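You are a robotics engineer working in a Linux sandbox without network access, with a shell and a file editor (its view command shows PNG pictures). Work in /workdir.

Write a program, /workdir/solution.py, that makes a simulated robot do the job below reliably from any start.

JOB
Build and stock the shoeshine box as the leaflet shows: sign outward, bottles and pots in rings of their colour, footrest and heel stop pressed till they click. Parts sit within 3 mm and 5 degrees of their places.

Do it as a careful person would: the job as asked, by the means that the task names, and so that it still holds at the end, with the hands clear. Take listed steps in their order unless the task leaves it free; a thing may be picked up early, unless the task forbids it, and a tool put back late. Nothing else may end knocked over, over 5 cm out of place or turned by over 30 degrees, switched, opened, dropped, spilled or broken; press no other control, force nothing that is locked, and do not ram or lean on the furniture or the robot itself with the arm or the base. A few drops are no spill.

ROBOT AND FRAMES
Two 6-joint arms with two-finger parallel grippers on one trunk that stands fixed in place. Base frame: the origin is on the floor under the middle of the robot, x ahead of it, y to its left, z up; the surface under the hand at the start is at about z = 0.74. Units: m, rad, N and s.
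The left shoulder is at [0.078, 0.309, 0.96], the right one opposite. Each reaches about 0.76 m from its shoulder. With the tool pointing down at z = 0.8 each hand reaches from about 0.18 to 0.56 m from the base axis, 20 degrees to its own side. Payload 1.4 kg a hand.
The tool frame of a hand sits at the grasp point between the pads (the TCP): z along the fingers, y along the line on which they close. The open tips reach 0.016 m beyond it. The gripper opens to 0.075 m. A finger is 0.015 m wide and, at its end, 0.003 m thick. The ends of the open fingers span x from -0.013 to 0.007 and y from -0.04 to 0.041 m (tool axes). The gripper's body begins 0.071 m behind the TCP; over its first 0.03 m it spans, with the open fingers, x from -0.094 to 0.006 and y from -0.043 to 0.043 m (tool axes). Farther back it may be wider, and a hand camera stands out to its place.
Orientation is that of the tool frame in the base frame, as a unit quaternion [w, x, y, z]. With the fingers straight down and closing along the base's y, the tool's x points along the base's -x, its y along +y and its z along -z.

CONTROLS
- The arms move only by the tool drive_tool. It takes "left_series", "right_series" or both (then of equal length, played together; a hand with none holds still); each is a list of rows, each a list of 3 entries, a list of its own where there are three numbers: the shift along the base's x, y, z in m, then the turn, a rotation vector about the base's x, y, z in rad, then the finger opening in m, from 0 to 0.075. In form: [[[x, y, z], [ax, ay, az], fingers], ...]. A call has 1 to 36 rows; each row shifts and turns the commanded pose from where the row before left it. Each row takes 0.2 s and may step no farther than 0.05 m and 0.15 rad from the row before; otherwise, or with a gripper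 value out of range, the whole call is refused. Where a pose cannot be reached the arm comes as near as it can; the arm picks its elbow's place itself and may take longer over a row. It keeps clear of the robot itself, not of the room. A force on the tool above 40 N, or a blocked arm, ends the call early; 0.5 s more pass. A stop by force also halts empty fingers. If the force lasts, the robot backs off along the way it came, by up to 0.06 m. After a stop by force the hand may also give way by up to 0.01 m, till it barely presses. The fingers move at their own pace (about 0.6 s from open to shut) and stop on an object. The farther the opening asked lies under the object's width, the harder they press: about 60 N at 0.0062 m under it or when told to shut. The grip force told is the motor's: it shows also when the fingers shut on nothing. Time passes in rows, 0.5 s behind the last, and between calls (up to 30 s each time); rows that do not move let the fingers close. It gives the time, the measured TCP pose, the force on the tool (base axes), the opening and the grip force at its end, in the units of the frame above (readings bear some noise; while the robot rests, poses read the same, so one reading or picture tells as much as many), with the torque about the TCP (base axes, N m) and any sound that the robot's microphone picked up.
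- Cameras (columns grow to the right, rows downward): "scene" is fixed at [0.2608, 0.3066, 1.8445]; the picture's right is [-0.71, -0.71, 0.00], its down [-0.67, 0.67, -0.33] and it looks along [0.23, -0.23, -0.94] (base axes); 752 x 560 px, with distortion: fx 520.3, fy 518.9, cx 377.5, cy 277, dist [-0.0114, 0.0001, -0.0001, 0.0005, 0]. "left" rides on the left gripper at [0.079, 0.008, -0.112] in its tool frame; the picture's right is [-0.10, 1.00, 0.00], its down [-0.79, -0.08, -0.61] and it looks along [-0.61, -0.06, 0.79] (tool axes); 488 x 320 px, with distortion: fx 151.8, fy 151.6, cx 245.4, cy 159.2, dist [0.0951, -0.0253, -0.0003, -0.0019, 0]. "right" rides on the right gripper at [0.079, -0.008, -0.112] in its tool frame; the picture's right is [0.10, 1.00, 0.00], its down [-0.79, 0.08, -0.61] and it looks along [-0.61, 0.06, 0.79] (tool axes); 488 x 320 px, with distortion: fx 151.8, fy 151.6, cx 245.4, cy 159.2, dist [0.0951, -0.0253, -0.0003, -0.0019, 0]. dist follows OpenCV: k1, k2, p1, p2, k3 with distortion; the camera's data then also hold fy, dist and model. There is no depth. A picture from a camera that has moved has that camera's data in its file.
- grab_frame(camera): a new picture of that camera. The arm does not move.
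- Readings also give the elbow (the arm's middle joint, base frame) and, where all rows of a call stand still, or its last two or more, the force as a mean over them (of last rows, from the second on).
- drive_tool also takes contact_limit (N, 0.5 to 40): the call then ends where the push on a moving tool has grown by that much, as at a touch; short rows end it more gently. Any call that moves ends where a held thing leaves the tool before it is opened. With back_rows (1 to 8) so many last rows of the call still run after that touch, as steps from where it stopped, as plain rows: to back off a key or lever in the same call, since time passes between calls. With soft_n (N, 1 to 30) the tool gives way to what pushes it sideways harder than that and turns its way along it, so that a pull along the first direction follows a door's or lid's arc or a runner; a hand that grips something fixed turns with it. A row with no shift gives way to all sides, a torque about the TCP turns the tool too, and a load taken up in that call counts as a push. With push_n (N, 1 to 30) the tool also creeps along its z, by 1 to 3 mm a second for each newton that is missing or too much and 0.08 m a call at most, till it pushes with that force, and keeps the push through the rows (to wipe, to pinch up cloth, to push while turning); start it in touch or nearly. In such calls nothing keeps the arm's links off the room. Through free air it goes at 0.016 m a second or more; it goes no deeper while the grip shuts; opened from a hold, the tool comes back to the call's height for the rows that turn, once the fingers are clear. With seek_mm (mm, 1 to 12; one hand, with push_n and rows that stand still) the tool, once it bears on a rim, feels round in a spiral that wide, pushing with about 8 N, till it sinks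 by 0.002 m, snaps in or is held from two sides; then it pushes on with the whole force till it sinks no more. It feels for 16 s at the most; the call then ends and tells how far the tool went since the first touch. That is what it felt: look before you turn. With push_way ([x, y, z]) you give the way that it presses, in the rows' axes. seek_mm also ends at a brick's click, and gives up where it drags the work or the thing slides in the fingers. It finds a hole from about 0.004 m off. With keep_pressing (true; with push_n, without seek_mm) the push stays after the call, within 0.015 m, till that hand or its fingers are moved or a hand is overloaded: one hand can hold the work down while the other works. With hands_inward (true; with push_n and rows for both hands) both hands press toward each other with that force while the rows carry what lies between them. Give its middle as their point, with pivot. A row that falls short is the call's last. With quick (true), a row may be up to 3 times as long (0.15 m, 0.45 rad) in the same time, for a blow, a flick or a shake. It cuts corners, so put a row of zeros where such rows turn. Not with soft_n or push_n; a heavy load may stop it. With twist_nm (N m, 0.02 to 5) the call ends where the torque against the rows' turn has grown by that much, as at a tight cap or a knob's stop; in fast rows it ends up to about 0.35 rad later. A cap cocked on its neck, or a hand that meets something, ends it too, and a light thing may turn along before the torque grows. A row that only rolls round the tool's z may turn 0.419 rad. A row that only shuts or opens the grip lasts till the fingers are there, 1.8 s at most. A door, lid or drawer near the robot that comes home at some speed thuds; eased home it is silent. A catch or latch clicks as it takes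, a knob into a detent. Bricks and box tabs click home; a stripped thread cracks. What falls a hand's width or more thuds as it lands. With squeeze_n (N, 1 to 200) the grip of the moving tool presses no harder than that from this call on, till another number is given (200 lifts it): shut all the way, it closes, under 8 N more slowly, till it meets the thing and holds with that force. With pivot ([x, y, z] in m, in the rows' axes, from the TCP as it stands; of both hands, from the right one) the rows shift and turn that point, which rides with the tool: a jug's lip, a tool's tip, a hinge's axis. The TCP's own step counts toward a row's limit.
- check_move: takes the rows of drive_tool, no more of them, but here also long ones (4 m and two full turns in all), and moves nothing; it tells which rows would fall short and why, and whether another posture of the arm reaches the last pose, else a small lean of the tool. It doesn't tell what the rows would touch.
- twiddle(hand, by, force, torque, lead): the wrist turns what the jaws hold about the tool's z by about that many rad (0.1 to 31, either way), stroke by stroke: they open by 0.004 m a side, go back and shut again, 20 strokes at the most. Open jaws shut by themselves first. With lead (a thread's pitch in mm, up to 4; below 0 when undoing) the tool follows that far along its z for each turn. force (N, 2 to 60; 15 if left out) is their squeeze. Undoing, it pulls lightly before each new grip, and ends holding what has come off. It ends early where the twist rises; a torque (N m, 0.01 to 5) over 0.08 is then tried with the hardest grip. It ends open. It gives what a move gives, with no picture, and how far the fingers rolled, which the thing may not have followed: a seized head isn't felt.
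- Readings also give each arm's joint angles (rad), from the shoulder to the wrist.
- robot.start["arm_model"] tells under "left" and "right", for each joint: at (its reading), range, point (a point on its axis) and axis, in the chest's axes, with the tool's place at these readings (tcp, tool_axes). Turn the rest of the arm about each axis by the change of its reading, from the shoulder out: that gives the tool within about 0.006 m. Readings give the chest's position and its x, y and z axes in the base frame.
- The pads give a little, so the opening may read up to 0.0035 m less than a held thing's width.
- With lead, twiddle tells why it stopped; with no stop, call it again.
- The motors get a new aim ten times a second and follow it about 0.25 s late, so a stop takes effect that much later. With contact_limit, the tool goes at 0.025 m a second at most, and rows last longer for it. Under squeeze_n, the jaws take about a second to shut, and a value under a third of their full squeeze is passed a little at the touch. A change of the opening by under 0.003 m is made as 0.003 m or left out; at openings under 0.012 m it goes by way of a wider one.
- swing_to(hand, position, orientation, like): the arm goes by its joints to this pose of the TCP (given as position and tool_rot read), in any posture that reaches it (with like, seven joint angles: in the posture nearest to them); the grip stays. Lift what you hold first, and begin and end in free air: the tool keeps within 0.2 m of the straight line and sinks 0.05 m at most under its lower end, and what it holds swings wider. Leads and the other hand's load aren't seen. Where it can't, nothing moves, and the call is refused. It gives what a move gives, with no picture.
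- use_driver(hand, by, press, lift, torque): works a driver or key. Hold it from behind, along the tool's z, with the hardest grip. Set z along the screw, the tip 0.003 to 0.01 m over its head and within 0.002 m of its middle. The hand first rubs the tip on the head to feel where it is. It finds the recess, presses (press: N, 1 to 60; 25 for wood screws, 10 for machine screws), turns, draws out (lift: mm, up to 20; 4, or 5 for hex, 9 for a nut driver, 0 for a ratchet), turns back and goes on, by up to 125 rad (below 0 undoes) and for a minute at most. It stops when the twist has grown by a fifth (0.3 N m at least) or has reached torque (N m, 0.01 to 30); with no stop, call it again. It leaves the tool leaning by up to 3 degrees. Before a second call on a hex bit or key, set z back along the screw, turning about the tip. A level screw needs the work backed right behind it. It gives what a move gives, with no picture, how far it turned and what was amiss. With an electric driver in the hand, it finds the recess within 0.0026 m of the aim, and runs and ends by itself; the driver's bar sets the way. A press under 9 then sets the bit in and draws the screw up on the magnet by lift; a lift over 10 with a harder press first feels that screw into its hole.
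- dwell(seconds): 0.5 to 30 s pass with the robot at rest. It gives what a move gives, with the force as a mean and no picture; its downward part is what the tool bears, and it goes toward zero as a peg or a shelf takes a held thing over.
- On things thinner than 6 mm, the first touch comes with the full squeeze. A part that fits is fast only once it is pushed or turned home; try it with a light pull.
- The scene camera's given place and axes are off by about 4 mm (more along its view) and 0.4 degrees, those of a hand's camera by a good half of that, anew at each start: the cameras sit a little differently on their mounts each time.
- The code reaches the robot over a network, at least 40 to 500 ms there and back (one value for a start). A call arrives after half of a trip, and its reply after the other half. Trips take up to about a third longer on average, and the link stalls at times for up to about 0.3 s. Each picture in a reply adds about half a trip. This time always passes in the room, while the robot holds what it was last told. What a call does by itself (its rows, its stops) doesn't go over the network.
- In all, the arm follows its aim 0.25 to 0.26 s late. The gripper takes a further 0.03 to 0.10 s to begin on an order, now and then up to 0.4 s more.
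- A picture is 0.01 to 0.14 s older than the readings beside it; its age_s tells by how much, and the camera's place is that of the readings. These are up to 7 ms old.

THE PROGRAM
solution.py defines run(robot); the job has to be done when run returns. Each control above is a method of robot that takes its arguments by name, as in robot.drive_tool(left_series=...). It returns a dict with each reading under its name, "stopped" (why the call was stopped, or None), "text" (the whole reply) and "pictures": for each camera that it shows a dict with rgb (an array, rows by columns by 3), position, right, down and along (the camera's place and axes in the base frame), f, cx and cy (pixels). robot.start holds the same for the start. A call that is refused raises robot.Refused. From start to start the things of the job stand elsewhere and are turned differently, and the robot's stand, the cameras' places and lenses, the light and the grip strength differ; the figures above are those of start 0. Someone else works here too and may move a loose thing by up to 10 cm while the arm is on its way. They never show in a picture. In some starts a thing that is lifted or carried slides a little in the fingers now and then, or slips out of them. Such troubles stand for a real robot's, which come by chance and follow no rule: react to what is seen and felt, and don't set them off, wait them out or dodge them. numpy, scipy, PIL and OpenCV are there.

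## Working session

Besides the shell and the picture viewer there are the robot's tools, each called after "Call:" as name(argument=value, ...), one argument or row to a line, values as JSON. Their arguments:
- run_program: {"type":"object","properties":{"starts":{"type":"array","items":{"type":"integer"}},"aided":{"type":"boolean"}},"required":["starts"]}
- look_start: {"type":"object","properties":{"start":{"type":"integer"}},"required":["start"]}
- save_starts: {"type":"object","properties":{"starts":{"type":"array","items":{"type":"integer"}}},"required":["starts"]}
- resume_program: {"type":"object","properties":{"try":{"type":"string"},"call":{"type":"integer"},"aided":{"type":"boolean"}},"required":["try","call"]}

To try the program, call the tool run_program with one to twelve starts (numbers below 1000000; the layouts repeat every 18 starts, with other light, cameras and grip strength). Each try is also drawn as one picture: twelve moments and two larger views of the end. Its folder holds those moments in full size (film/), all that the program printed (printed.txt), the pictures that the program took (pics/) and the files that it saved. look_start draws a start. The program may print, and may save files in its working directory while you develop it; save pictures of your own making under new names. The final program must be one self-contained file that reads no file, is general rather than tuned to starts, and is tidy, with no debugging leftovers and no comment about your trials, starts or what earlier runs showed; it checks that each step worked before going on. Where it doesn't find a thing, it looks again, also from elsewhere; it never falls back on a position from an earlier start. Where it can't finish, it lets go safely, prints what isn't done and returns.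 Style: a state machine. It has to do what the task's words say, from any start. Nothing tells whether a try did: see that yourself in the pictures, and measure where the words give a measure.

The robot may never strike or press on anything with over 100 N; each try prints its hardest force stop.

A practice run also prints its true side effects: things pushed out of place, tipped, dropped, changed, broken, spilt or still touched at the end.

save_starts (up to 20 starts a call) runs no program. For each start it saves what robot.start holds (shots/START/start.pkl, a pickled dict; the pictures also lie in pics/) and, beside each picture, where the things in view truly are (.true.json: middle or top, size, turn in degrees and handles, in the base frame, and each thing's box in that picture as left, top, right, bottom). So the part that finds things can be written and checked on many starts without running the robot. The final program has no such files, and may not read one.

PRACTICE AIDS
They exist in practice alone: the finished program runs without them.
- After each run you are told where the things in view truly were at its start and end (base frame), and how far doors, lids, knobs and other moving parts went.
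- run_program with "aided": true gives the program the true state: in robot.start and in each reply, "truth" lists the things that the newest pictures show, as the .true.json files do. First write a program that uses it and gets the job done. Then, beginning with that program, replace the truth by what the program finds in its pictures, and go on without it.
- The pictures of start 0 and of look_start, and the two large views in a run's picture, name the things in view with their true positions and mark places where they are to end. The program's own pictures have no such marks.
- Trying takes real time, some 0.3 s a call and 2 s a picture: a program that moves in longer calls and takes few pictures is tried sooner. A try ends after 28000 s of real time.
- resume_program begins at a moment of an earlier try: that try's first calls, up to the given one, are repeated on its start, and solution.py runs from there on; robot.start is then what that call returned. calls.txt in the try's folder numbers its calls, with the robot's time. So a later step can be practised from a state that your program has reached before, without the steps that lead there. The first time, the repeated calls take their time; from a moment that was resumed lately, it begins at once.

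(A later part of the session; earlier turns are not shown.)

View /workdir/v/ov.png

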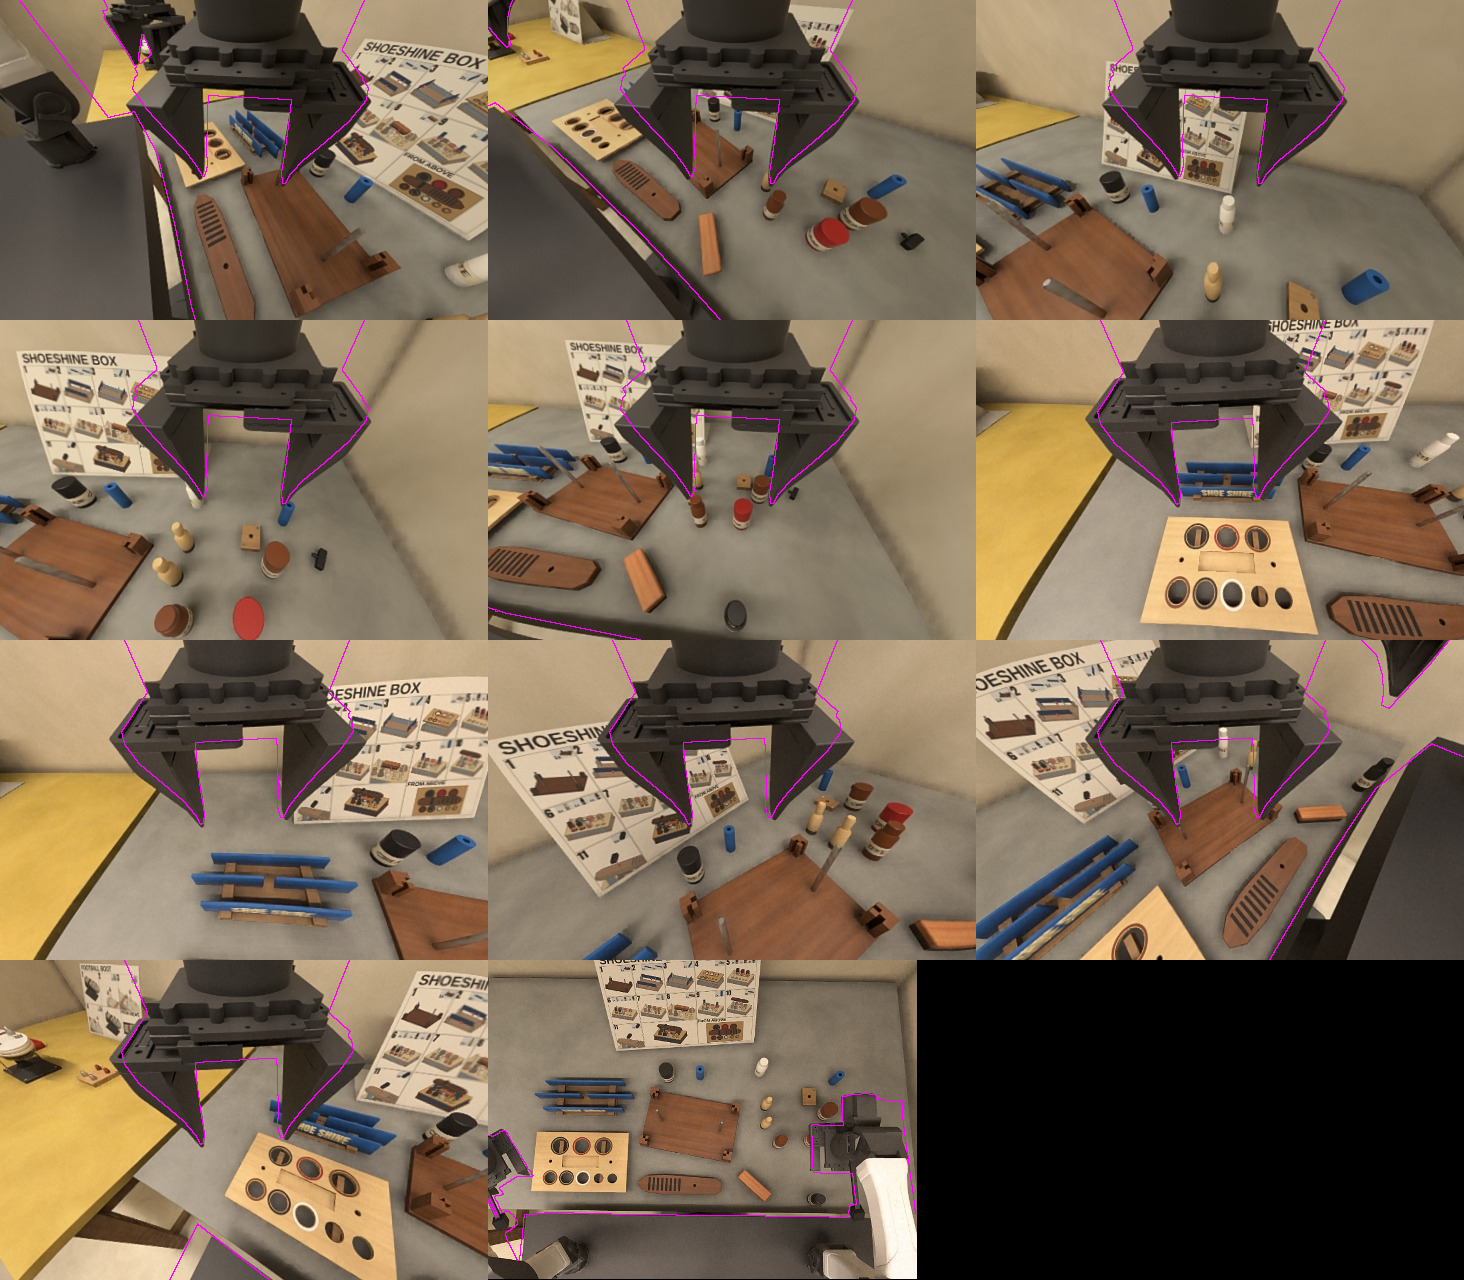

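```bash
cd /workdir && ls && wc -l src/* && cat src/60_world*
```

```text
build.sh
dev
lt.py
mont.py
pics
runs
shots
solution.py
src
start0
v
   152 src/10_geometry.py
   284 src/20_shapes.py
   371 src/30_vision.py
   116 src/40_belief.py
   406 src/50_arm.py
   151 src/55_kinds.py
   434 src/60_world.py
   218 src/70_planner.py
   183 src/80_pilot.py
   551 src/90_job.py
  2866 total


# ------------------------------------------------------------------------------- world

TABLE_AXES = (np.arange(0.15, 1.0, 0.005), np.arange(-0.75, 0.85, 0.005))
TABLE_POINTS = grid(*TABLE_AXES, [TABLE_Z])
ON_TABLE = spread((4, 4, 0.05), (0.02, 0.02, 3))
IN_HAND = spread((3, 0.2, 3), (0.3, 5, 0.7))
IN_SEAT, ANY_WAY = spread(0.3, 0.3), spread(3, 3)
KEPT_VIEWS = 13
MOVED = 20
SURE_FIND, LIKELY_FIND = 0.78, 0.6


class Thing(Node):
    """A part or a fixture.  It hangs on the ground, on an arm or on the box."""

    def __init__(self, name, kind, ground):
        super().__init__(ground, np.eye(4), np.zeros((6, 6)))
        self.name, self.kind, self.shape = name, kind, kind.shape
        self.known = self.seated = False
        self.misses = 0
        self.last_seen = 0
        self.home = self.pose
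        self.hints = []

    @property
    def lost(self):
        return self.misses >= 2

    @property
    def middle(self):
        return apply(self.pose, self.shape.middle)[0]

    @property
    def top(self):
        return apply(self.pose, self.shape.corners)[:, 2].max()

    def tipped(self, degrees):
        """The pose after a tilt about the thing's x axis, over the edge on which it then rests."""
        poses = np.array([self.pose, self.pose @ turned(EX, degrees * DEG)])
        before, after = apply(poses, self.shape.corners)[..., 2].min(axis=1)
        return shifted(poses[1], (before - after) * EZ)

    def nearest(self, place):
        """Of the poses that look the same as this one, the nearest to the thing's own."""
        turn, fold = inverse(place) @ self.pose, 2 * np.pi / self.kind.folds
        yaw = np.arctan2(turn[1, 0] - turn[0, 1], turn[0, 0] + turn[1, 1])
        return place @ turned(EZ, yaw if self.kind.folds == ROUND else round(yaw / fold) * fold)

    @property
    def slack(self):
        """How the thing may move on its parent if something pushes it."""
        if isinstance(self.parent, Arm):
            return self.about(self.parent.pose[:3, 3], IN_HAND)
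        return ON_TABLE if isinstance(self.parent, Ground) else IN_SEAT if self.seated else ANY_WAY


class World:
    """All that is known of the places of the arms and the things."""

    def __init__(self, robot):
        self.robot, self.belief = robot, Belief()
        self.ground = Ground(self.belief)
        self.arms = [Arm(robot, side, self.ground) for side in ("left", "right")]
        self.scene_camera = Node(self.ground, camera_pose(robot.start["pictures"]["scene"]),
                                 spread(6, 0.4))
        mounts = [self.scene_camera] + [node for arm in self.arms
                                        for node in (arm.stand, arm.camera)]
        self.mounts = {node: (node.local, self.belief.covariance[node.slot, node.slot].copy())
                       for node in mounts}
        self.viewpoints = itertools.cycle([Node(self.ground, np.eye(4), ANY_WAY)
                                           for _ in range(KEPT_VIEWS)])
        self.views = collections.deque(maxlen=KEPT_VIEWS)
        self.greys = {}
        self.view_count = 0
        self.table = np.array([(axis[0], axis[-1]) for axis in TABLE_AXES]).T
        self.things = {name: Thing(name, kind, self.ground) for name, kind in catalogue().items()}

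    def known(self, *but):
        return [thing for thing in self.things.values() if thing.known and thing not in but]

    def family(self, thing):
        """A thing and all that has been put on it."""
        return [thing] + [other for other in self.known() if other.parent is thing]

    def bodies(self, *but):
        return [(thing.shape.solids, thing.pose) for thing in self.known(*but)]

    def catches(self):
        """How many catches have been heard to take, less those that were heard to let go."""
        count = 0
        for _, sound in sorted(set.union(*(arm.sounds for arm in self.arms))):
            count = max(0, count + sound.count("snap") + sound.count("click") - sound.count("pop"))
        return count

    def look(self, arm=None):
        """Takes a picture with an arm's camera or the scene camera and learns from it."""
        name = arm.side if arm else "scene"
        newest = max((each.reply for each in self.arms), key=lambda reply: reply["time_s"])
        for each in self.arms:
            if each.reply is not newest:
                each.note(newest)
        view = self._add_view(self.robot.grab_frame(camera=name)["pictures"][name], arm)
        for each in self.arms:
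            if each.held:
                self.belief.loosen(each.held, each.held.slack / 30 ** 2)
        for thing in self.known(self.things["leaflet"], self.things["battens"]):
            self.track(view, thing)
        for thing in view.fits:
            self._count_miss(view, thing)
        seen(self, view, arm) #DEV
        return view

    def _count_miss(self, view, thing):
        """Notes whether a view bears out the place of a thing, with all that has been put on it."""
        fits = [fit for each in self.family(thing) if (fit := view.fits[each])]
        shown = sum(fit.shown for fit in fits if (fit.sure if thing.name == "frame" else fit.good))
        amiss = sum(fit.shown for fit in fits if fit.amiss)
        if shown > amiss:
            thing.misses, thing.last_seen = 0, view.number
        elif amiss > 0.5 and thing.parent is self.ground:
            thing.misses += thing.name not in ("rack", "block")

    def wait(self, seconds):
        reply = self.robot.dwell(seconds=seconds)
        for arm in self.arms:
            arm.note(reply)

    def confirm(self, arm, thing):
        """Takes a look, and tells whether the thing is still where it is thought to be."""
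        fit = self.look(arm).fits[thing]
        if fit and fit.amiss:
            thing.misses += 2
        return not thing.lost

    def find_again(self, thing, least=SURE_FIND):
        """Searches the views that were taken since a thing was last seen."""
        views = [view for view in self.views if view.number > thing.last_seen]
        return thing.known and not thing.lost or bool(views) and self.search(thing, views, least)

    def forget(self):
        """Starts afresh, with nothing known of the things or of the arms' errors."""
        self.views.clear()
        for thing in self.things.values():
            thing.known = False
        for node, (local, doubt) in self.mounts.items():
            node.reset(node.parent, node.parent.pose @ local, doubt)
        for arm in self.arms:
            self.belief.loosen(arm, np.diag(ERROR_SPREADS.ravel() ** 2), keep=0.0)
            arm.correct(USUAL_ERRORS - arm.errors)

    def agreement(self):
        """The share of the sightings in the kept views that bear the belief out."""
        return np.mean([True] + [fit.good and not fit.moved for view in self.views
                                 for fit in view.fits.values() if fit])

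    def turn_round(self, thing):
        thing.local = thing.local @ turned(EZ, np.pi)

    def pin(self, thing, place, weights):
        """Takes in that a thing has to lie at this place on its parent."""
        information = weights.T @ weights
        self.belief.update(thing.against(thing.parent), information,
                           information @ twist_between(thing.pose, place))

    def take(self, arm, thing, tool, lean):
        """Hangs a thing on the arm whose fingers have just shut on it and squared it up."""
        resting, thing.local = thing.pose, inverse(thing.parent.pose) @ thing.tipped(lean)
        self.belief.loosen(thing, spread((1.5, 1.5, 0.3), 1.5 + 0.3 * abs(lean)))
        off = twist_between(thing.pose @ tool, arm.pose)
        axes = both(arm.pose[:3, :3].T)[[1, 3, 5]]
        information = np.diag([0.4 * MM, 0.25 * DEG, 0.6 * DEG] ** np.array(-2.0))
        pads = arm.pose[:3, 3]
        self.belief.update(axes @ (thing.jacobian(pads) - arm.jacobian(pads)), information,
                           information @ axes @ off)
        thing.attach(arm)
        arm.held, thing.hints = thing, [resting]
        if not lean:
            self.look(arm)
        self.belief.loosen(thing, spread(0.3, (0.2, 0.7, 0.5)))

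    def jolt(self, arm, degrees=2.5):
        """Takes in that a touch may have swung what the arm holds about the pads."""
        arm.held.shake(arm.pose[:3, 3], spread(0, degrees * EY))

    def slide(self, arm, box, mouth):
        """Takes in that a held part has slid through a mouth of the box, pushing it a little."""
        thing = arm.held
        self.belief.loosen(box, spread((1, 1, 0), (0, 0, 0.4)))
        if thing.kind.folds == ROUND:
            self.jolt(arm, 1.5)
            point = apply(thing.pose, apply(inverse(thing.pose), mouth) * EZ)[0]
            information = np.eye(2) / (0.8 * MM) ** 2
            self.belief.update((thing.jacobian(point) - box.jacobian(mouth))[:2], information,
                               information @ (mouth - point)[:2])

    def leave(self, arm, parent):
        thing, arm.held = arm.held, None
        thing.attach(parent)
        thing.shake(thing.middle, spread((0.7, 0.7, 1.5), 1.5))

    def write_off(self, thing):
        thing.known, thing.seated, thing.misses = False, False, 0

    def lose(self, arm):
        thing = arm.held
        self.leave(arm, self.ground)
        self.write_off(thing)
        thing.last_seen = self.view_count

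    def _add_view(self, picture, arm):
        camera, viewpoint = arm.camera if arm else self.scene_camera, next(self.viewpoints)
        second_order = np.trace(self.belief.doubt(camera.against(self.ground))[3:, 3:])
        viewpoint.reset(camera, camera.pose, spread(300 * second_order, second_order / 2 / DEG))
        viewpoint.attach(self.ground)
        self.view_count += 1
        view = View(picture, viewpoint, self.view_count, arm)
        view.riders = [(solids, inverse(camera.pose) @ place) for each in self.arms
                       for solids, place in each.bodies(with_camera=each is not arm)]
        view.riders.append((TRUNK, inverse(camera.pose)))
        pixels = grid(*[np.arange(4, size, 6) for size in view.size])
        spots = view.on_level(pixels, TABLE_Z)[:, :2]
        bare = ((spots > (0.24, -0.46)) & (spots < (0.68, 0.6))).all(axis=1)
        bare &= ~view.at(view.cover(view.robot_bodies + self.bodies(), 3), pixels)
        self.greys[arm] = view.balance(pixels[bare], self.greys.get(arm))
        self.views.append(view)
        return view

    def track(self, view, thing):
        """Improves a thing's pose from a view, if it shows there."""
        shape, pixel = thing.shape, view.pixel_size(thing.middle)
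        jacobian = thing.against(view.viewpoint)
        doubt = self.belief.doubt(jacobian) + spread(0.05, 0.02)
        mover = thing.parent if thing.seated and thing.name == "deck" else thing
        slack = jacobian[:, mover.slot] @ mover.slack @ jacobian[:, mover.slot].T
        if thing.kind.slim and thing.parent is view.arm:
            # The hand sees such a part edge on or end on, which hardly shows how it has swung.
            slack /= 25
        fit = view.fits[thing] = view.examine(shape, thing.pose, self.bodies(thing), doubt, slack)
        if fit:
            # Over the box, glossy parts take on the colour of its wood.
            fit.tinted = thing.parent is not self.ground
        if not (fit and fit.good):
            return
        ray = unit(thing.middle - view.pose[:3, 3])
        floor = spread(0.1 + 0.15 * pixel / MM, 0.15 * pixel / shape.radius / DEG)
        floor[:3, :3] += np.outer(ray, ray) * (0.3 * pixel ** 2 * view.focal[0] / shape.radius) ** 2
        damping = np.linalg.inv(np.eye(6) + fit.information @ (floor + 0.005 * doubt))
        information, pull = damping @ fit.information, damping @ fit.pull
        gains = [pull @ np.linalg.solve(information + np.linalg.inv(prior), pull)
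                 for prior in (doubt, doubt + slack)]
        fit.gain = gains[1] - gains[0] #DEV
        fit.moved = gains[1] - gains[0] > MOVED
        if not fit.sure and (gains[0] > 16 or np.trace(doubt[:3, :3]) > (2 * pixel) ** 2):
            return
        if fit.moved:
            self.belief.loosen(mover, mover.slack)
        self.belief.update(jacobian, information, pull)

    @staticmethod
    def _votes(sights, colour, height):
        """For each spot over the table, how many views show the colour and how many see it."""
        total, count = 0.0, 0
        for view, taken in sights:
            pixels = view.project(TABLE_POINTS + height * EZ)
            open_to_see = view.contains(pixels) & ~view.at(taken, pixels)
            total = total + open_to_see * view.at(view.like(colour), pixels)
            count = count + open_to_see
        return np.reshape([total, count], [2, *map(len, TABLE_AXES)])

    def over_table(self, points, border=0.0):
        flat = points[..., :2]
        return ((flat > self.table[0] + border) & (flat < self.table[1] - border)).all(axis=-1)

    def find_table(self):
        """The table top reaches as far as the views show it grey."""
        total, count = self._votes(self._sights(None, self.views), TABLE, 0)
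        votes = np.clip(total - 0.4 * count, -1, 1)
        for _, axis in itertools.product(range(2), (1, 0)):
            across = TABLE_AXES[1 - axis]
            inside = (across > self.table[0, 1 - axis]) & (across < self.table[1, 1 - axis])
            running = np.cumsum(votes.compress(inside, 1 - axis).sum(axis=1 - axis))
            gains = np.triu(running - running[:, None])
            ends = np.unravel_index(np.argmax(gains), gains.shape)
            self.table[:, axis] = TABLE_AXES[axis][list(ends)]

    def _likely_spots(self, sights, shape, rest, count):
        """The spots over the table that show most of the shape's main colour."""
        colour = np.argmax(np.bincount(shape.patches["colour"], shape.patches["area"]))
        own = apply(rest, shape.patches["point"][shape.patches["colour"] == colour])
        total, seen = self._votes(sights, colour, np.quantile(own[:, 2], 0.6))
        heat = total / (seen + 0.4) * self.over_table(TABLE_POINTS).reshape(total.shape)
        width = 0.3 * np.ptp(own[:, :2], axis=0).min() / 0.005
        heat = (cv2.GaussianBlur(heat, (0, 0), width)
                - 0.6 * cv2.GaussianBlur(heat, (0, 0), 3 * width)).ravel()
        for _ in range(count):
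            spot = TABLE_POINTS[np.argmax(heat)]
            heat[norm(TABLE_POINTS - spot) < 0.8 * shape.radius] = -1
            yield spot

    def _candidates(self, kind, rest, sights):
        """Scored poses in which a thing of this kind may rest on the table."""
        shape = kind.shape
        middle = apply(rest, shape.middle)[0]
        narrow, wide = np.sort(np.ptp(apply(rest, shape.corners)[:, :2], axis=0))
        folds = kind.folds if rest[2, 2] > 0.99 else 1
        angle = np.clip(0.7 * narrow / wide, 0.17, 0.3) * (folds < ROUND)
        starts = [turned(EZ, yaw) @ shifted(rest, -middle * (1, 1, 0))
                  for yaw in np.arange(0, 2 * np.pi / folds, angle or 1)]
        step = 0.004 + 0.04 * wide
        for spot in self._likely_spots(sights, shape, rest, 4):
            centre = spot + middle[2] * EZ
            clear = [(view, taken) for view, taken in sights
                     if view.contains(view.project(centre), 8)
                     and not view.at(taken, view.project(centre))]
            clear = sorted(clear, key=lambda sight: sight[0].pixel_size(centre))[:4]
            if not clear:
                continue
            place = best_place(clear, shape, shifted(starts, spot),
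                               grid(*[np.arange(-4, 5) * step] * 2, [0]))[1]
            score, place = climb(clear, shape, place, step / 2, angle / 2)
            yield score, place
            if folds == 1:
                centre = apply(place, shape.middle)[0]
                yield score, pose(centre) @ turned(EZ, np.pi) @ pose(-centre) @ place

    def _sights(self, thing, views):
        return [(view, view.cover(view.robot_bodies + self.bodies(*self.family(thing)), 1))
                for view in views]

    def _merit(self, thing, place, views):
        """How well a pose is borne out by the nearest views, each taken by itself."""
        merits, family = [], self.family(thing)
        bodies = self.bodies(*family) + [(each.shape.solids, thing.nearest(place) @ each.local)
                                         for each in family[1:]]
        for view in sorted(views, key=lambda view: view.pixel_size(place[:3, 3])):
            doubt = self.belief.doubt(view.viewpoint.jacobian(place[:3, 3])) + spread(0.2, 0.1)
            fit = view.examine(thing.shape, place, bodies, doubt, ON_TABLE)
            merits += [(fit.merit * fit.shown, fit.shown)] if fit else []
            if len(merits) == 5:
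                break
        total, weight = np.sum([(0, 0.1), *merits], axis=0)
        return total / weight

    def search(self, thing, views, least=LIKELY_FIND):
        """Looks for a thing where it was headed and all over the table; tells if it was found."""
        sights, found = self._sights(thing, views), [(0.0, None)]
        found += [(self._merit(thing, place, views) + 0.1, place) for place in thing.hints]
        for rank, rest in enumerate(thing.kind.perches + thing.kind.rests):
            found += [(self._merit(thing, place, views) + 0.3 * score - 0.15 * bool(rank), place)
                      for score, place in self._candidates(thing.kind, rest, sights)
                      if score > 0.25]
            merit, place = max(found, key=lambda each: each[0])
            if merit > 0.85:
                break
        if merit < least:
            return False
        thing.scores = [merit]+sorted([m for m,p in found[1:] if norm(twist_between(p,place)*(1,1,1,.02,.02,.02*(thing.kind.folds==1)))>0.02])[::-1] #DEV
        unsure = max(np.trace(self.belief.doubt(view.viewpoint.jacobian(place[:3, 3])[:3]))
                     for view in views) ** 0.5 / MM + 4
        if thing.name == "frame" and thing.last_seen:
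            place = thing.nearest(place)
        thing.reset(self.ground, place, spread((unsure, unsure, 0.2), (0.1, 0.1, 6)))
        thing.known, thing.misses, thing.last_seen = True, 0, self.view_count
        trace("found", thing.name, thing.scores[:2], place[:3, 3], place[2, 2]) #DEV
        for view in sorted(views, key=lambda view: view.pixel_size(thing.middle)):
            self.track(view, thing)
        thing.home = thing.pose
        return True

    def find_leaflet(self):
        """The leaflet leans somewhere at the back and faces the robot."""
        leaflet = self.things["leaflet"]
        sights = self._sights(leaflet, self.views)
        starts = [pose((0.7, 0.1, TABLE_Z)) @ turned(EZ, yaw * DEG) @ leaflet.kind.rests[0]
                  for yaw in range(-110, -69, 10)]
        shifts = grid(np.arange(-0.14, 0.15, 0.02), np.arange(-0.4, 0.41, 0.04), [0])
        place = best_place(sights, leaflet.shape, starts, shifts)[1]
        for _ in range(3):
            place = climb(sights, leaflet.shape, place, 0.01, 5 * DEG)[1]
        leaflet.reset(self.ground, place, ANY_WAY)
        leaflet.known = True

    def evidence(self, thing, points, normal, colour):
        """How much these points on a face of a thing show a colour, and in how many pixels."""
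        total, pixels = 0.0, 1e-6
        area = np.prod(np.sort(np.ptp(points, axis=0))[1:])
        world_points = apply(thing.pose, points)
        for view in self.views:
            facing = max(0, unit(view.eye(thing.pose) - points.mean(axis=0)) @ normal - 0.15)
            seen = view.shows(points, thing.shape, thing.pose,
                              view.robot_bodies + self.bodies(thing))
            weight = seen * facing * area / len(points) / view.pixel_size(world_points) ** 2
            total += weight @ view.at(view.like(COLOUR_NAMES.index(colour)),
                                      view.project(world_points))
            pixels += weight.sum()
        return total / pixels, pixels

    def _put_beside(self, name, other, offset):
        thing = self.things[name]
        thing.reset(other, other.pose @ pose(np.array(offset) * MM), spread((1, 1, 0.3), 0.4))
        thing.attach(self.ground)
        thing.known = True

    def _unpack_rack(self):
        """Tells the sign panel by its lettering, and takes the panels one by one from here on."""
        rack = self.things["full rack"]
        lettering = grid(np.linspace(-60, 60, 25), [-43], np.linspace(20, 38, 4)) * MM
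        this_side, other_side = (self.evidence(rack, lettering * (1, sign, 1), -sign * EY, "sign")
                                 for sign in (1, -1))
        if (other_side[0] - 0.2) * other_side[1] > (this_side[0] - 0.2) * this_side[1]:
            self.turn_round(rack)
        rack.ev=this_side,other_side #DEV
        for name, offset in {"rack": (0, 0, 0), **RACK_SLOTS}.items():
            self._put_beside(name, rack, offset)
        rack.known = False

    def find_all(self):
        """Looks in the kept views for all that is not known, and tells what is still missing."""
        things, views = self.things, list(self.views)
        for name, thing in things.items():
            if thing.known or name in ("battens", "rack", *RACK_SLOTS):
                continue
            if name == "leaflet":
                self.find_leaflet()
                self.find_table()
            elif name == "full rack":
                if not things["rack"].known and self.search(thing, views):
                    self._unpack_rack()
            elif self.search(thing, views) and name == "deck":
                self._put_beside("battens", thing, (0, 0, -BATTEN_HEIGHT))
        return [name for name in ("frame", *(step.name for step in STEPS))
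                if not things[name].known]
```

```bash
cd /workdir && cat src/90_job*
```

```text
# ----------------------------------------------------------------------- state machine

State = enum.Enum("State", "SURVEY ORIENT CHOOSE FIND PREPARE PLAN APPROACH GRASP DRAG CARRY ALIGN "
                           "ENTER BACK_OUT LOWER CENTRE PRESS SET_ASIDE RELEASE CHECK RECOVER "
                           "REVIEW FINISH END")
FRONT_LABEL = grid(np.linspace(-13, 13, 14), [-84], np.linspace(3, BASE_TOP - 3, 3)) * MM
SEAT_TOLERANCE = np.array([3 * MM, 5 * DEG])
AIM_HEIGHT, ENTERED, PANEL_LEAD, SWAY = 6 * MM, 3 * MM, 9 * MM, 2.6 * MM
WIGGLE = 0.008
CENTRED, HIGHER_GRIP = 0.8 * MM, 5 * MM
CLICK_FORCES = (14, 22, 30, 35, 39)


class Job:
    """The state machine.  Each state is a method that returns the next state."""

    def __init__(self, robot):
        self.world = World(robot)
        self.pilot = Pilot(self.world)
        self.things = self.world.things
        self.frame = self.things["frame"]
        self.placed = {}
        self.tries = collections.Counter()
        self.shunned = {}
        self.step = self.hop = self.thing = self.arm = self.watcher = None
        self.problem = ""

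    def run(self):
        state = State.SURVEY
        while state is not State.END:
            trace("==", state.name, self.thing and self.thing.name) #DEV
            try:
                state = getattr(self, state.name.lower())()
            except (Mishap, self.world.robot.Refused) as mishap:
                self.problem = str(mishap)
                trace("mishap", self.problem) #DEV
                state = State.RECOVER if self._may(60, "recover") else State.END
        undone = ", ".join(step.name for step in self._open_steps())
        print(f"Not done: {undone} ({self.problem})." if undone
              else "The box is built and stocked.")

    def _may(self, most, *what):
        """Counts a try, and tells whether it is within the limit."""
        self.tries[what] += 1
        return self.tries[what] <= most

    def _give_up(self, problem):
        self.problem = problem
        return State.FINISH

    def _open_steps(self):
        return [step for step in STEPS if step not in self.placed]

    def _due_steps(self):
        """The open steps of the leaflet's first unfinished picture."""
        steps = self._open_steps()
        return [step for step in steps if step.number == steps[0].number]

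    def _parts_for(self, step):
        parts = [thing for thing in self.things.values()
                 if thing.kind is self.things[step.name].kind and thing not in self.placed.values()]
        return [part for part in parts if part.known and self._has_entered(step, part)] or parts

    def _seat_of(self, step):
        """Where a part belongs, going by the part that guides it."""
        guide = next((each for each in self.placed if each.name == step.guide), None)
        frame = self.placed[guide].pose @ inverse(guide.seat) if guide else self.frame.pose
        return Spot(frame @ step.seat, step.depth * MM)

    def _misfit(self, step, part):
        """How far a part is off its seat, as a share of what is allowed."""
        twist = twist_between(part.pose, part.nearest(self._seat_of(step).pose))
        if "panel" in part.name:
            # Its ends are out of sight, in the slots that hold it lengthwise.
            twist[:3] = np.cross(twist[:3], part.pose[:3, 0])
        if step.clicks:
            # It cannot click unless it lies level.
            twist[3:5] = 0
        return (norm(twist.reshape(2, 3)) / SEAT_TOLERANCE).max()

    def _has_entered(self, step, part):
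        seat, corners = self._seat_of(step), part.shape.corners
        offsets = apply(part.pose, corners) - apply(part.nearest(seat.pose), corners)
        return norm(offsets[:, :2]).max() < 15 * MM and offsets[:, 2].max() < seat.depth - 2 * MM

    def _has_clicked(self):
        return self.world.catches() > sum(step.clicks for step in self.placed)

    def _target(self):
        return self._seat_of(self.step) if self.hop.final else self.hop.spot

    def _goal(self):
        return self.thing.nearest(self._target().pose)

    def _tool_over(self, height):
        """The tool pose that holds the part this high over its goal."""
        return shifted(self._goal(), height * EZ) @ inverse(self.thing.local)

    def _height(self, points=None):
        """How far the highest of these points of the part still has to go down."""
        points = self.thing.shape.corners if points is None else points
        return (apply(self.thing.pose, points) - apply(self._goal(), points))[:, 2].max()

    def _all_in_sight(self):
        """Looks for lost things in the views at hand, and tells whether none stays lost."""
        return all([self.world.find_again(thing) for thing in self.world.known() if thing.lost])

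    def _begin(self, hop):
        self.hop, self.thing, self.arm = hop, hop.thing, hop.arm
        shunned = self.shunned.setdefault(hop.thing, np.zeros((2, len(hop.thing.kind.grasps))))
        shunned[hop.choice] += 1
        trace("hop", hop.arm.side, hop.final, hop.cost, hop.thing.name, hop.tool[:3, 3] / MM, np.arctan2(-hop.tool[2, 0], -hop.tool[2, 2]) / DEG) #DEV
        return State.APPROACH

    def survey(self):
        """Looks over the table with both hands and finds everything on it."""
        self.world.forget()
        self.pilot.park(self.world.arms[0])
        for arm in reversed(self.world.arms):
            list(self.pilot.look_around(arm, 6 * self.tries["survey",]))
        self.world.look()
        missing = self.world.find_all()
        trace("survey", missing, self.world.agreement()) #DEV
        if self._may(2, "survey") and (missing or self.world.agreement() < 0.9):
            return State.SURVEY
        return self._give_up("the frame was not found") if "frame" in missing else State.ORIENT

    def orient(self):
        """Looks for the FRONT label on the frame's near side."""
        frame, world = self.frame, self.world
        if frame.pose[:3, 1] @ (frame.middle - world.arms[0].stand.pose[:3, 3]) < 0:
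            world.turn_round(frame)
        label, outward = apply(frame.pose, FRONT_LABEL).mean(axis=0), -frame.pose[:3, 1]
        self.pilot.watch(world.arms, frame, FRONT_LABEL,
                         lambda eyes: (eyes - label) @ outward / norm(eyes - label) ** 2.5)
        share = world.evidence(frame, FRONT_LABEL, -EY, "label")[0]
        trace("label", share) #DEV
        if share < 0.1:
            world.turn_round(frame)
        cheat(self) #DEV
        return State.CHOOSE

    def choose(self):
        """Goes on with the leaflet, once all that this takes is in sight."""
        if not self._open_steps():
            return State.REVIEW
        if self.arm and self.arm.held:
            return State.CARRY if self.frame.known else State.SET_ASIDE
        if not self._may(14, "choose", len(self.placed)):
            return State.FINISH
        found = all(part.known for step in self._due_steps() for part in self._parts_for(step))
        return State.PREPARE if found and self.frame.known and self._all_in_sight() else State.FIND

    def find(self):
        """Looks for what is missing, from one place after the other."""
        needed = [self.frame] + [part for step in self._due_steps()
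                                 for part in self._parts_for(step)]
        wanted = [thing for thing in self.things.values()
                  if thing.lost or not thing.known and thing in needed]
        arms = sorted(self.world.arms, key=lambda arm: arm is not self.arm)
        views = itertools.chain(map(self.world.look, [*arms, None]), *[
            self.pilot.look_around(arm, 5 * self.tries["search",]) for arm in arms if not arm.held])
        for least in itertools.chain((SURE_FIND for _ in views), [LIKELY_FIND]):
            wanted = [thing for thing in wanted if not self.world.find_again(thing, least)]
            if not wanted:
                return State.CHOOSE
        self.problem = f"the {wanted[0].name} was not found"
        for thing in wanted:
            self.world.write_off(thing)
        in_vain = any(thing in needed for thing in wanted) and not self._may(2, "search")
        return State.FINISH if in_vain else State.CHOOSE

    def prepare(self):
        """Brings the frame within reach, and clears away parts that the box would hem in."""
        world, frame, steps = self.world, self.frame, self._open_steps()
        spot = better_place(world, frame, steps)
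        hop = spot and plan_hop(world, frame, spot, self.shunned.get(frame, 0))
        if hop and hop.final and self._may(4, "drag"):
            return self._begin(dataclasses.replace(hop, final=False))
        for step in steps[len(self._due_steps()):]:
            part = self.things[step.name]
            coming = [(self.things[each.name].shape.solids, self._seat_of(each).pose)
                      for each in steps if each.number < step.number]
            if (part.known and norm(part.middle - frame.middle) < 0.25
                    and gets_hemmed_in(world, part, coming)):
                hop = plan_hop(world, part, self._seat_of(step), self.shunned.get(part, 0), coming)
                if hop and self._may(3, "clear", part):
                    return self._begin(hop)
        return State.PLAN

    def plan(self):
        """Picks part, arm and grasp, and if need be a place to set the part down on the way."""
        for self.step in self._due_steps():
            hops = [plan_hop(self.world, part, self._seat_of(self.step), self.shunned.get(part, 0))
                    for part in self._parts_for(self.step)]
            if any(hops):
                hop = min(filter(None, hops), key=lambda hop: hop.cost)
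                if self.step.clicks and self._has_entered(self.step, hop.thing):
                    # Leaning fingers may bear on the seat and take the press off the part.
                    hop.tool = shifted(hop.tool, HIGHER_GRIP * norm(hop.tool[:2, 2]) * EZ)
                return self._begin(hop)
        self.problem = f"the {self.step.name} is out of reach"
        for part in self._parts_for(self.step):
            self.world.write_off(part)
        return State.CHOOSE if self._may(2, "reach", self.step) else State.FINISH

    def approach(self):
        """Brings the open hand over the part, looks again, and lowers it round the part."""
        arm, thing, planned = self.arm, self.thing, self.thing.pose
        rise = max(thing.top - self.hop.grip[2, 3], 0) + 40 * MM
        self.pilot.park(self.pilot.other(arm))
        arm.opening = min(arm.opening, self.hop.opening)
        self.pilot.travel(arm, arm.raised(arm.solve(self.hop.grip)[None], [rise])[0])
        arm.set_fingers(self.hop.opening)
        if not self.world.confirm(arm, thing) or not self._all_in_sight():
            return State.FIND
        if norm(twist_between(planned, thing.pose) * (1, 1, 1, 0.05, 0.05, 0.05)) > 10 * MM:
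            return State.CHOOSE
        grip = arm.solve(self.hop.grip)
        way = arm.raised(np.tile(grip, (9, 1)), np.r_[np.linspace(rise - 5 * MM, 10 * MM, 8), 0])
        self.pilot.make_room(arm, way)
        arm.follow(np.vstack([way[0], paced(arm, way[:-1], SINKING_SPEED),
                              paced(arm, way[-2:], SINKING_SPEED / 2)]))
        return State.GRASP

    def grasp(self):
        """Closes the fingers on the part and makes sure that they hold it."""
        arm, thing = self.arm, self.thing
        for enough in np.array([2, 2, 2.5, 12]) * MM:
            self.world.look(arm)
            goal = self.hop.grip
            off = twist_between(arm.pose, goal)
            trace("grasp off", off[:3] / MM, off[3:] / DEG) #DEV
            if thing.lost or norm(off[:3]) > 12 * MM:
                raise Mishap(f"the {thing.name} is not between the fingers")
            if norm(off[:3]) < enough or not arm.adjust(goal, goal[:3, 3], tolerances(1.2, 1.5)):
                break
        arm.set_fingers(0)
        trace("gap", arm.gap / MM, self.hop.width / MM) #DEV
        if not arm.holds(self.hop.width):
            arm.set_fingers(self.hop.opening)
            raise Mishap(f"the fingers missed the {thing.name}")
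        self.world.take(arm, thing, self.hop.tool, self.hop.lean)
        self.watcher = None
        return State.DRAG if thing is self.frame else State.CARRY

    def drag(self):
        """Slides the frame over the table, aiming farther by what the soft arm falls short."""
        beyond = np.zeros(6)
        for _ in range(4):
            self.pilot.glide(self.arm, nudged(self._tool_over(0), beyond), 0.025, free=False)
            self.world.look(self.arm)
            lack = twist_between(self.arm.pose, self._tool_over(0)) * (1, 1, 0, 0, 0, 1)
            trace("note drag", lack[:2] / MM, lack[5] / DEG) #DEV
            if norm(tolerances(4, 2) @ lack) < 1:
                break
            beyond = np.clip(beyond + 0.8 * lack, *np.outer((-1, 1), np.repeat((0.025, 0.1), 3)))
        return State.RELEASE

    def carry(self):
        """Carries the part to just over its target, unless it is in its seat already."""
        arm, thing, target = self.arm, self.thing, self._target()
        first = self._may(1, "carry", self.hop)
        if first and self.hop.final and self._has_entered(self.step, thing):
            if not self.step.clicks:
                self.pilot.glide(arm, self._tool_over(6 * MM), 0.03, free=False)
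                self._look_at_work()
            if not self.step.clicks or self.tries["refit", self.step]:
                return State.LOWER
            if self._has_clicked() or self._may(3, "press", self.step):
                return State.PRESS
        cost, symmetry = holding(arm, target, Relief(self.world, thing))
        trace("carry cost", cost) #DEV
        if cost == np.inf or self.tries["carry", self.hop] > 4:
            return State.SET_ASIDE
        tool = shifted(target.pose, (target.depth + HOVER) * EZ) @ symmetry @ inverse(thing.local)
        self.watcher, thing.hints[1:] = None, [target.pose]
        self.pilot.travel(arm, arm.limited(arm.solve(tool)))
        self._look_at_work()
        return State.ALIGN if self.hop.final else State.LOWER

    def _second_look(self, arms, points):
        """Has a hand look at points of the part from another side than the last view did."""
        target = apply(self.thing.pose, points).mean(axis=0)
        ray = unit(target - self.world.views[-1].pose[:3, 3])
        return self.pilot.watch(arms, self.thing, points, lambda eyes: norm(
            np.cross(unit(target - eyes), ray)) / (norm(target - eyes) + self.thing.shape.radius))

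    def _look_at_work(self):
        if not self.arm.holds(self.hop.width):
            raise Mishap(f"the {self.thing.name} has left the fingers")
        for arm in filter(None, (self.watcher, self.arm)):
            self.world.look(arm)

    def _steer(self, aim, foot, weights, free):
        """Corrects the hand by sight till a point of the part is where the aim puts it."""
        arm = self.arm
        for _ in range(5 if free else 2):
            point = self.thing.pose @ pose(foot)
            off = twist_between(point, aim() @ inverse(arm.pose) @ point)
            trace("align" if free else "straighten", off[:3] / MM, off[3:] / DEG, norm(weights @ off), report(self)) #DEV
            if norm(off[:3]) > 30 * MM or arm.leeway(arm.solve(aim())) < -0.05:
                raise Mishap(f"the {self.thing.name} is far off its way")
            if norm(weights @ off) < 1.7 or not arm.adjust(aim(), point[:3, 3], weights, free):
                break
            self._look_at_work()

    def _feet(self):
        """The points of the part that go in one after the other.  A panel goes in end by end."""
        if "panel" not in self.thing.name:
            return [np.zeros(3)]
        eye = (inverse(self.thing.pose) @ self.arm.camera.pose)[:3, 3]
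        near = np.sign(eye[0]) * self.thing.shape.corners[:, 0].max() * EX
        return [near, -near]

    def _over_rim(self, foot):
        """The tool pose from which a nod sets a foot on the rim, each try a little elsewhere."""
        count, lean = self.tries["landing", self.hop], 0.0
        shift = 0.8 * MM * np.sqrt(count) * rot(2.4 * count * EZ)[1]
        shift[2] = self._target().depth - MM
        if foot.any():
            shift[0], lean = -3 * MM * np.sign(foot[0]), PANEL_LEAD / (2 * foot[0])
        landing = self._goal() @ pose(foot + shift) @ turned(EY, lean) @ pose(-foot)
        return self.arm.lifted(landing @ inverse(self.thing.local), AIM_HEIGHT,
                               apply(self.thing.local, foot)[0])

    def _weights(self, shifts, sweep):
        """Tolerances along the part's axes, and for how far a turn may sweep its far end."""
        length = np.ptp(self.thing.shape.corners[:, 0]) / MM
        yaw = 20 if self.thing.kind.folds == ROUND else min(sweep / length / DEG, sweep)
        return tolerances(shifts, (0.9, 0.8, yaw)) @ both(self.thing.pose[:3, :3].T)

    def align(self):
        """Lines the part up with its seat, just over the rim."""
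        arm, thing, foot = self.arm, self.thing, self._feet()[0]
        if self.frame.lost:
            self.pilot.rise(arm, 60 * MM)
            self.pilot.park(arm)
            return State.FIND
        tricky = thing.kind.folds < ROUND or self.step.leans or self.tries["landing", self.hop]
        if tricky and not self.watcher:
            helper, corners = self.pilot.other(arm), thing.shape.corners
            if self._second_look([helper], corners[corners[:, 2] < thing.shape.middle[2]]):
                self.watcher = helper
        weights = (self._weights((0.8, 0.6, 2), 2) if foot.any()
                   else self._weights((0.55, 0.55, 2.5), 1.2))
        self._steer(lambda: self._over_rim(foot), foot,
                    weights @ arm.after_nod(apply(thing.pose, foot)[0]), free=True)
        return State.ENTER

    def _sunk(self, points=None):
        """How far all these points of the part have passed the rim."""
        return self._target().depth - self._height(points)

    def _is_in(self):
        return self._sunk() > min(ENTERED, self._target().depth / 2)

    def _feel_in(self, foot):
        """Feels an end of a panel into its slot.  The second end follows as the panel levels."""
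        arm, thing, point = self.arm, self.thing, apply(self.thing.local, foot)[0]
        sway = SWAY
        if self._sunk(-foot) > ENTERED:
            sway *= min(1 + self.tries["landing", self.hop] / 4, 2)
            back = -1.5 * MM * unit(foot)
            goal = self._goal() @ pose(back + (self._target().depth - 9 * MM) * EZ)
            early = thing.pose @ pose((inverse(thing.pose) @ goal)[0, 3] * EX)
            way = [place @ inverse(thing.local) for place in (early, goal)]
        else:
            way = [arm.lifted(arm.pose, self._sunk(foot) + rise, point) for rise in (MM, -7 * MM)]
        swayed = thing.pose @ pose(-foot) @ turned(EZ, sway / (2 * foot[0])) @ pose(foot)
        arm.feel_way(*way, [arm.step(swayed @ inverse(thing.local), apply(thing.pose, foot)[0],
                                     self._weights((1, 0.4, 0.7), 8))])
        self.world.jolt(arm)
        self._look_at_work()
        trace("entered", self._sunk(foot) / MM, self._sunk(-foot) / MM, report(self)) #DEV
        return self._sunk(foot) > ENTERED

    def enter(self):
        """Lets the part down a little way into its seat."""
        feet = self._feet()
        if len(feet) == 1:
            self.arm.nod(self._sunk() - 9 * MM, self.thing.local[:3, 3])
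            self._look_at_work()
            trace("entered", self._sunk() / MM, report(self)) #DEV
        else:
            for foot in feet:
                if not (self._feel_in(foot) or self._feel_in(foot)):
                    break
        return State.LOWER if self._is_in() else State.BACK_OUT

    def back_out(self):
        """Lifts a part off the rim on which it has landed."""
        if not self._may(8, "landing", self.hop):
            self.problem = f"the {self.thing.name} would not go in"
            return State.SET_ASIDE
        rise = AIM_HEIGHT + 1.4 * max(0, *map(self._sunk, self._feet()))
        self.pilot.glide(self.arm, shifted(self.arm.pose, rise * EZ), 0.03, free=False)
        self.world.jolt(self.arm)
        self._look_at_work()
        return State.ALIGN

    def lower(self):
        """Slides the part down by a stage, having set it straight."""
        arm, origin, point = self.arm, np.zeros(3), self.thing.local[:3, 3]
        height, stall = self._height(origin), ("stall", self.hop, self.tries["carry", self.hop])
        last = height < 8 * MM
        play = 3 if not self.hop.final else 0.65 if last else 1.3
        self._steer(lambda: arm.lifted(self._tool_over(height * (not last)), height * last, point),
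                    1.5 * self.thing.shape.middle, self._weights((play, play, 3), 3), free=False)
        if last:
            arm.nod(-max(self._height(), 0) - (3 + 4 * self.tries[stall]) * MM, point)
        elif self.tries[stall] % 2:
            arm.feel_way(arm.pose, self._tool_over(height - 8 * MM), WIGGLE * WRIST)
        else:
            stage = np.clip(2 * self._sunk(), 12 * MM, 40 * MM)
            self.pilot.glide(arm, self._tool_over(max(height - stage, 3 * MM)), 0.04, free=False)
        if self.hop.final and self._is_in():
            seat = self._target()
            self.world.slide(arm, self.frame, apply(seat.pose, seat.depth * EZ)[0])
        self._look_at_work()
        trace("seated", self._height() / MM, report(self)) #DEV
        if self.hop.final and not self._is_in():
            return State.BACK_OUT
        if not last and height - self._height(origin) > 2.5 * MM:
            return State.LOWER
        if last and self.hop.final and self.step.clicks:
            return State.PRESS
        down, nearly_down = np.array((2, 6) if self.hop.final else (3.5, 15)) * MM
        if self._height() < down:
            return State.CENTRE if self.hop.final and self.step.has_play else State.RELEASE
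        if not self._may(3 if self.hop.final else 2, *stall):
            self.problem = f"the {self.thing.name} jams"
            return State.RELEASE if self._height(origin) < nearly_down else State.CARRY
        self.world.jolt(arm)
        self._look_at_work()
        return State.LOWER

    def centre(self):
        """Moves the part toward the middle of a roomy seat, just clear of its floor."""
        off = twist_between(self.thing.pose, self._goal())
        trace("note centre", off[:3] / MM, self._height() / MM) #DEV
        if norm(off[:2]) < CENTRED or not self._may(7, "centre", self.hop):
            return State.RELEASE if self._height() < 3 * MM else State.LOWER
        self.arm.adjust(self._tool_over(MM), self.thing.middle, self._weights((0.3, 0.3, 0.8), 3),
                        free=False)
        self._look_at_work()
        return State.CENTRE

    def press(self):
        """Presses harder and harder till the part clicks."""
        arm, point = self.arm, self.thing.middle
        self.pilot.park(self.pilot.other(arm))
        for force in CLICK_FORCES:
            if not self._has_clicked() and force < arm.strength(point):
                arm.press(force, point)
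                trace("press", force, self._has_clicked(), self._height() / MM) #DEV
        return State.RELEASE

    def set_aside(self):
        """Picks a free place for a part that cannot go on as it is held."""
        relief = Relief(self.world, self.thing)
        options = [(holding(self.arm, spot, relief)[0], spot)
                   for spot in free_spots(self.world, self.thing.kind, relief)]
        cost, spot = min(options, key=lambda option: option[0], default=(np.inf, None))
        if not self._may(8, "set aside", self.thing):
            return self._give_up(f"there is no place to set the {self.thing.name} down")
        if cost == np.inf:
            self.pilot.let_down(self.arm)
            self.world.lose(self.arm)
            return State.CHOOSE
        self.hop = dataclasses.replace(self.hop, spot=spot, final=False)
        return State.CARRY

    def release(self):
        """Lets go and draws the hand straight up."""
        arm, thing, goal = self.arm, self.thing, self._goal()
        arm.set_fingers(widest_opening(arm, Relief(self.world, thing)), rows=3)
        self.world.leave(arm, self.frame if self.hop.final else self.world.ground)
        if not self.hop.final:
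            self.world.pin(thing, goal, tolerances((100, 100, 0.1), (0.05, 0.05, 100)))
        self.pilot.rise(arm, max(thing.top - arm.pose[2, 3], 0) + 35 * MM)
        if self.watcher:
            self.world.look(self.watcher)
        self.world.confirm(arm, thing)
        return State.CHECK if self.hop.final else State.CHOOSE

    def check(self):
        """Sees whether the part sits where it belongs."""
        step, thing = self.step, self.thing
        limit = 0.8 + 0.15 * self.tries["refit", step]
        fit = self.world.views[-1].fits[thing]
        if not (fit and fit.sure) or self._misfit(step, thing) > limit:
            self._second_look(self.world.arms, thing.shape.skin)
        off = twist_between(thing.pose, self._goal()) #DEV
        trace("check", off[:3] / MM, off[3:] / DEG, report(self)) #DEV
        misfit = np.inf if thing.lost else self._misfit(step, thing)
        if misfit > 1.1 or misfit > limit and plan_hop(self.world, thing, self._seat_of(step)):
            self.tries["refit", step] += 1
            self.problem = f"the {thing.name} does not sit right"
        elif step.clicks and not self._has_clicked():
            self.problem = f"the {thing.name} has not clicked"
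        else:
            self.world.pin(thing, self._goal(), tolerances((1, 1, 0.4), 1))
            self.placed[step], thing.seated = thing, True
        return State.CHOOSE

    def recover(self):
        """Takes stock after something unforeseen."""
        arm = self.arm
        self.world.wait(1.5)
        if arm and arm.held:
            if self._has_clicked() or arm.opening > 0 or arm.held is self.frame:
                return State.RELEASE
            arm.set_fingers(0)
            if arm.holds(self.hop.width):
                return State.CARRY
            self.world.lose(arm)
        return State.CHOOSE if self.frame.known else State.SURVEY

    def review(self):
        """Looks the finished box over with both hands, and reopens steps whose part is gone."""
        if not self._may(2, "review"):
            return State.FINISH
        deck, views = self.things["deck"], []
        for arm in self.world.arms:
            self.pilot.park(self.pilot.other(arm))
            views.append(self.pilot.watch([arm], deck, deck.shape.skin, lambda eyes: (
                eyes - deck.middle)[:, 2] / (0.2 + norm(eyes - deck.middle)) ** 2))
        for step, part in list(self.placed.items()):
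            fits = [fit for view in views if view and (fit := view.fits[part]) and fit.shown > 0.5]
            if fits and not any(fit.good or fit.fill > 0.15 for fit in fits):
                trace("note gone", part.name) #DEV
                self.problem = f"the {part.name} has come out of place"
                self.world.write_off(self.placed.pop(step))
        return State.CHOOSE if self._open_steps() else State.FINISH

    def finish(self):
        """Lets down what is still held, and takes both hands clear."""
        for arm in self.world.arms:
            if arm.held:
                self.pilot.let_down(arm)
                self.world.leave(arm, self.world.ground)
        for arm in sorted(self.world.arms, key=lambda arm: -arm.pose[2, 3]):
            self.pilot.park(arm)
        return State.END


def run(robot):
    Job(robot).run()
```

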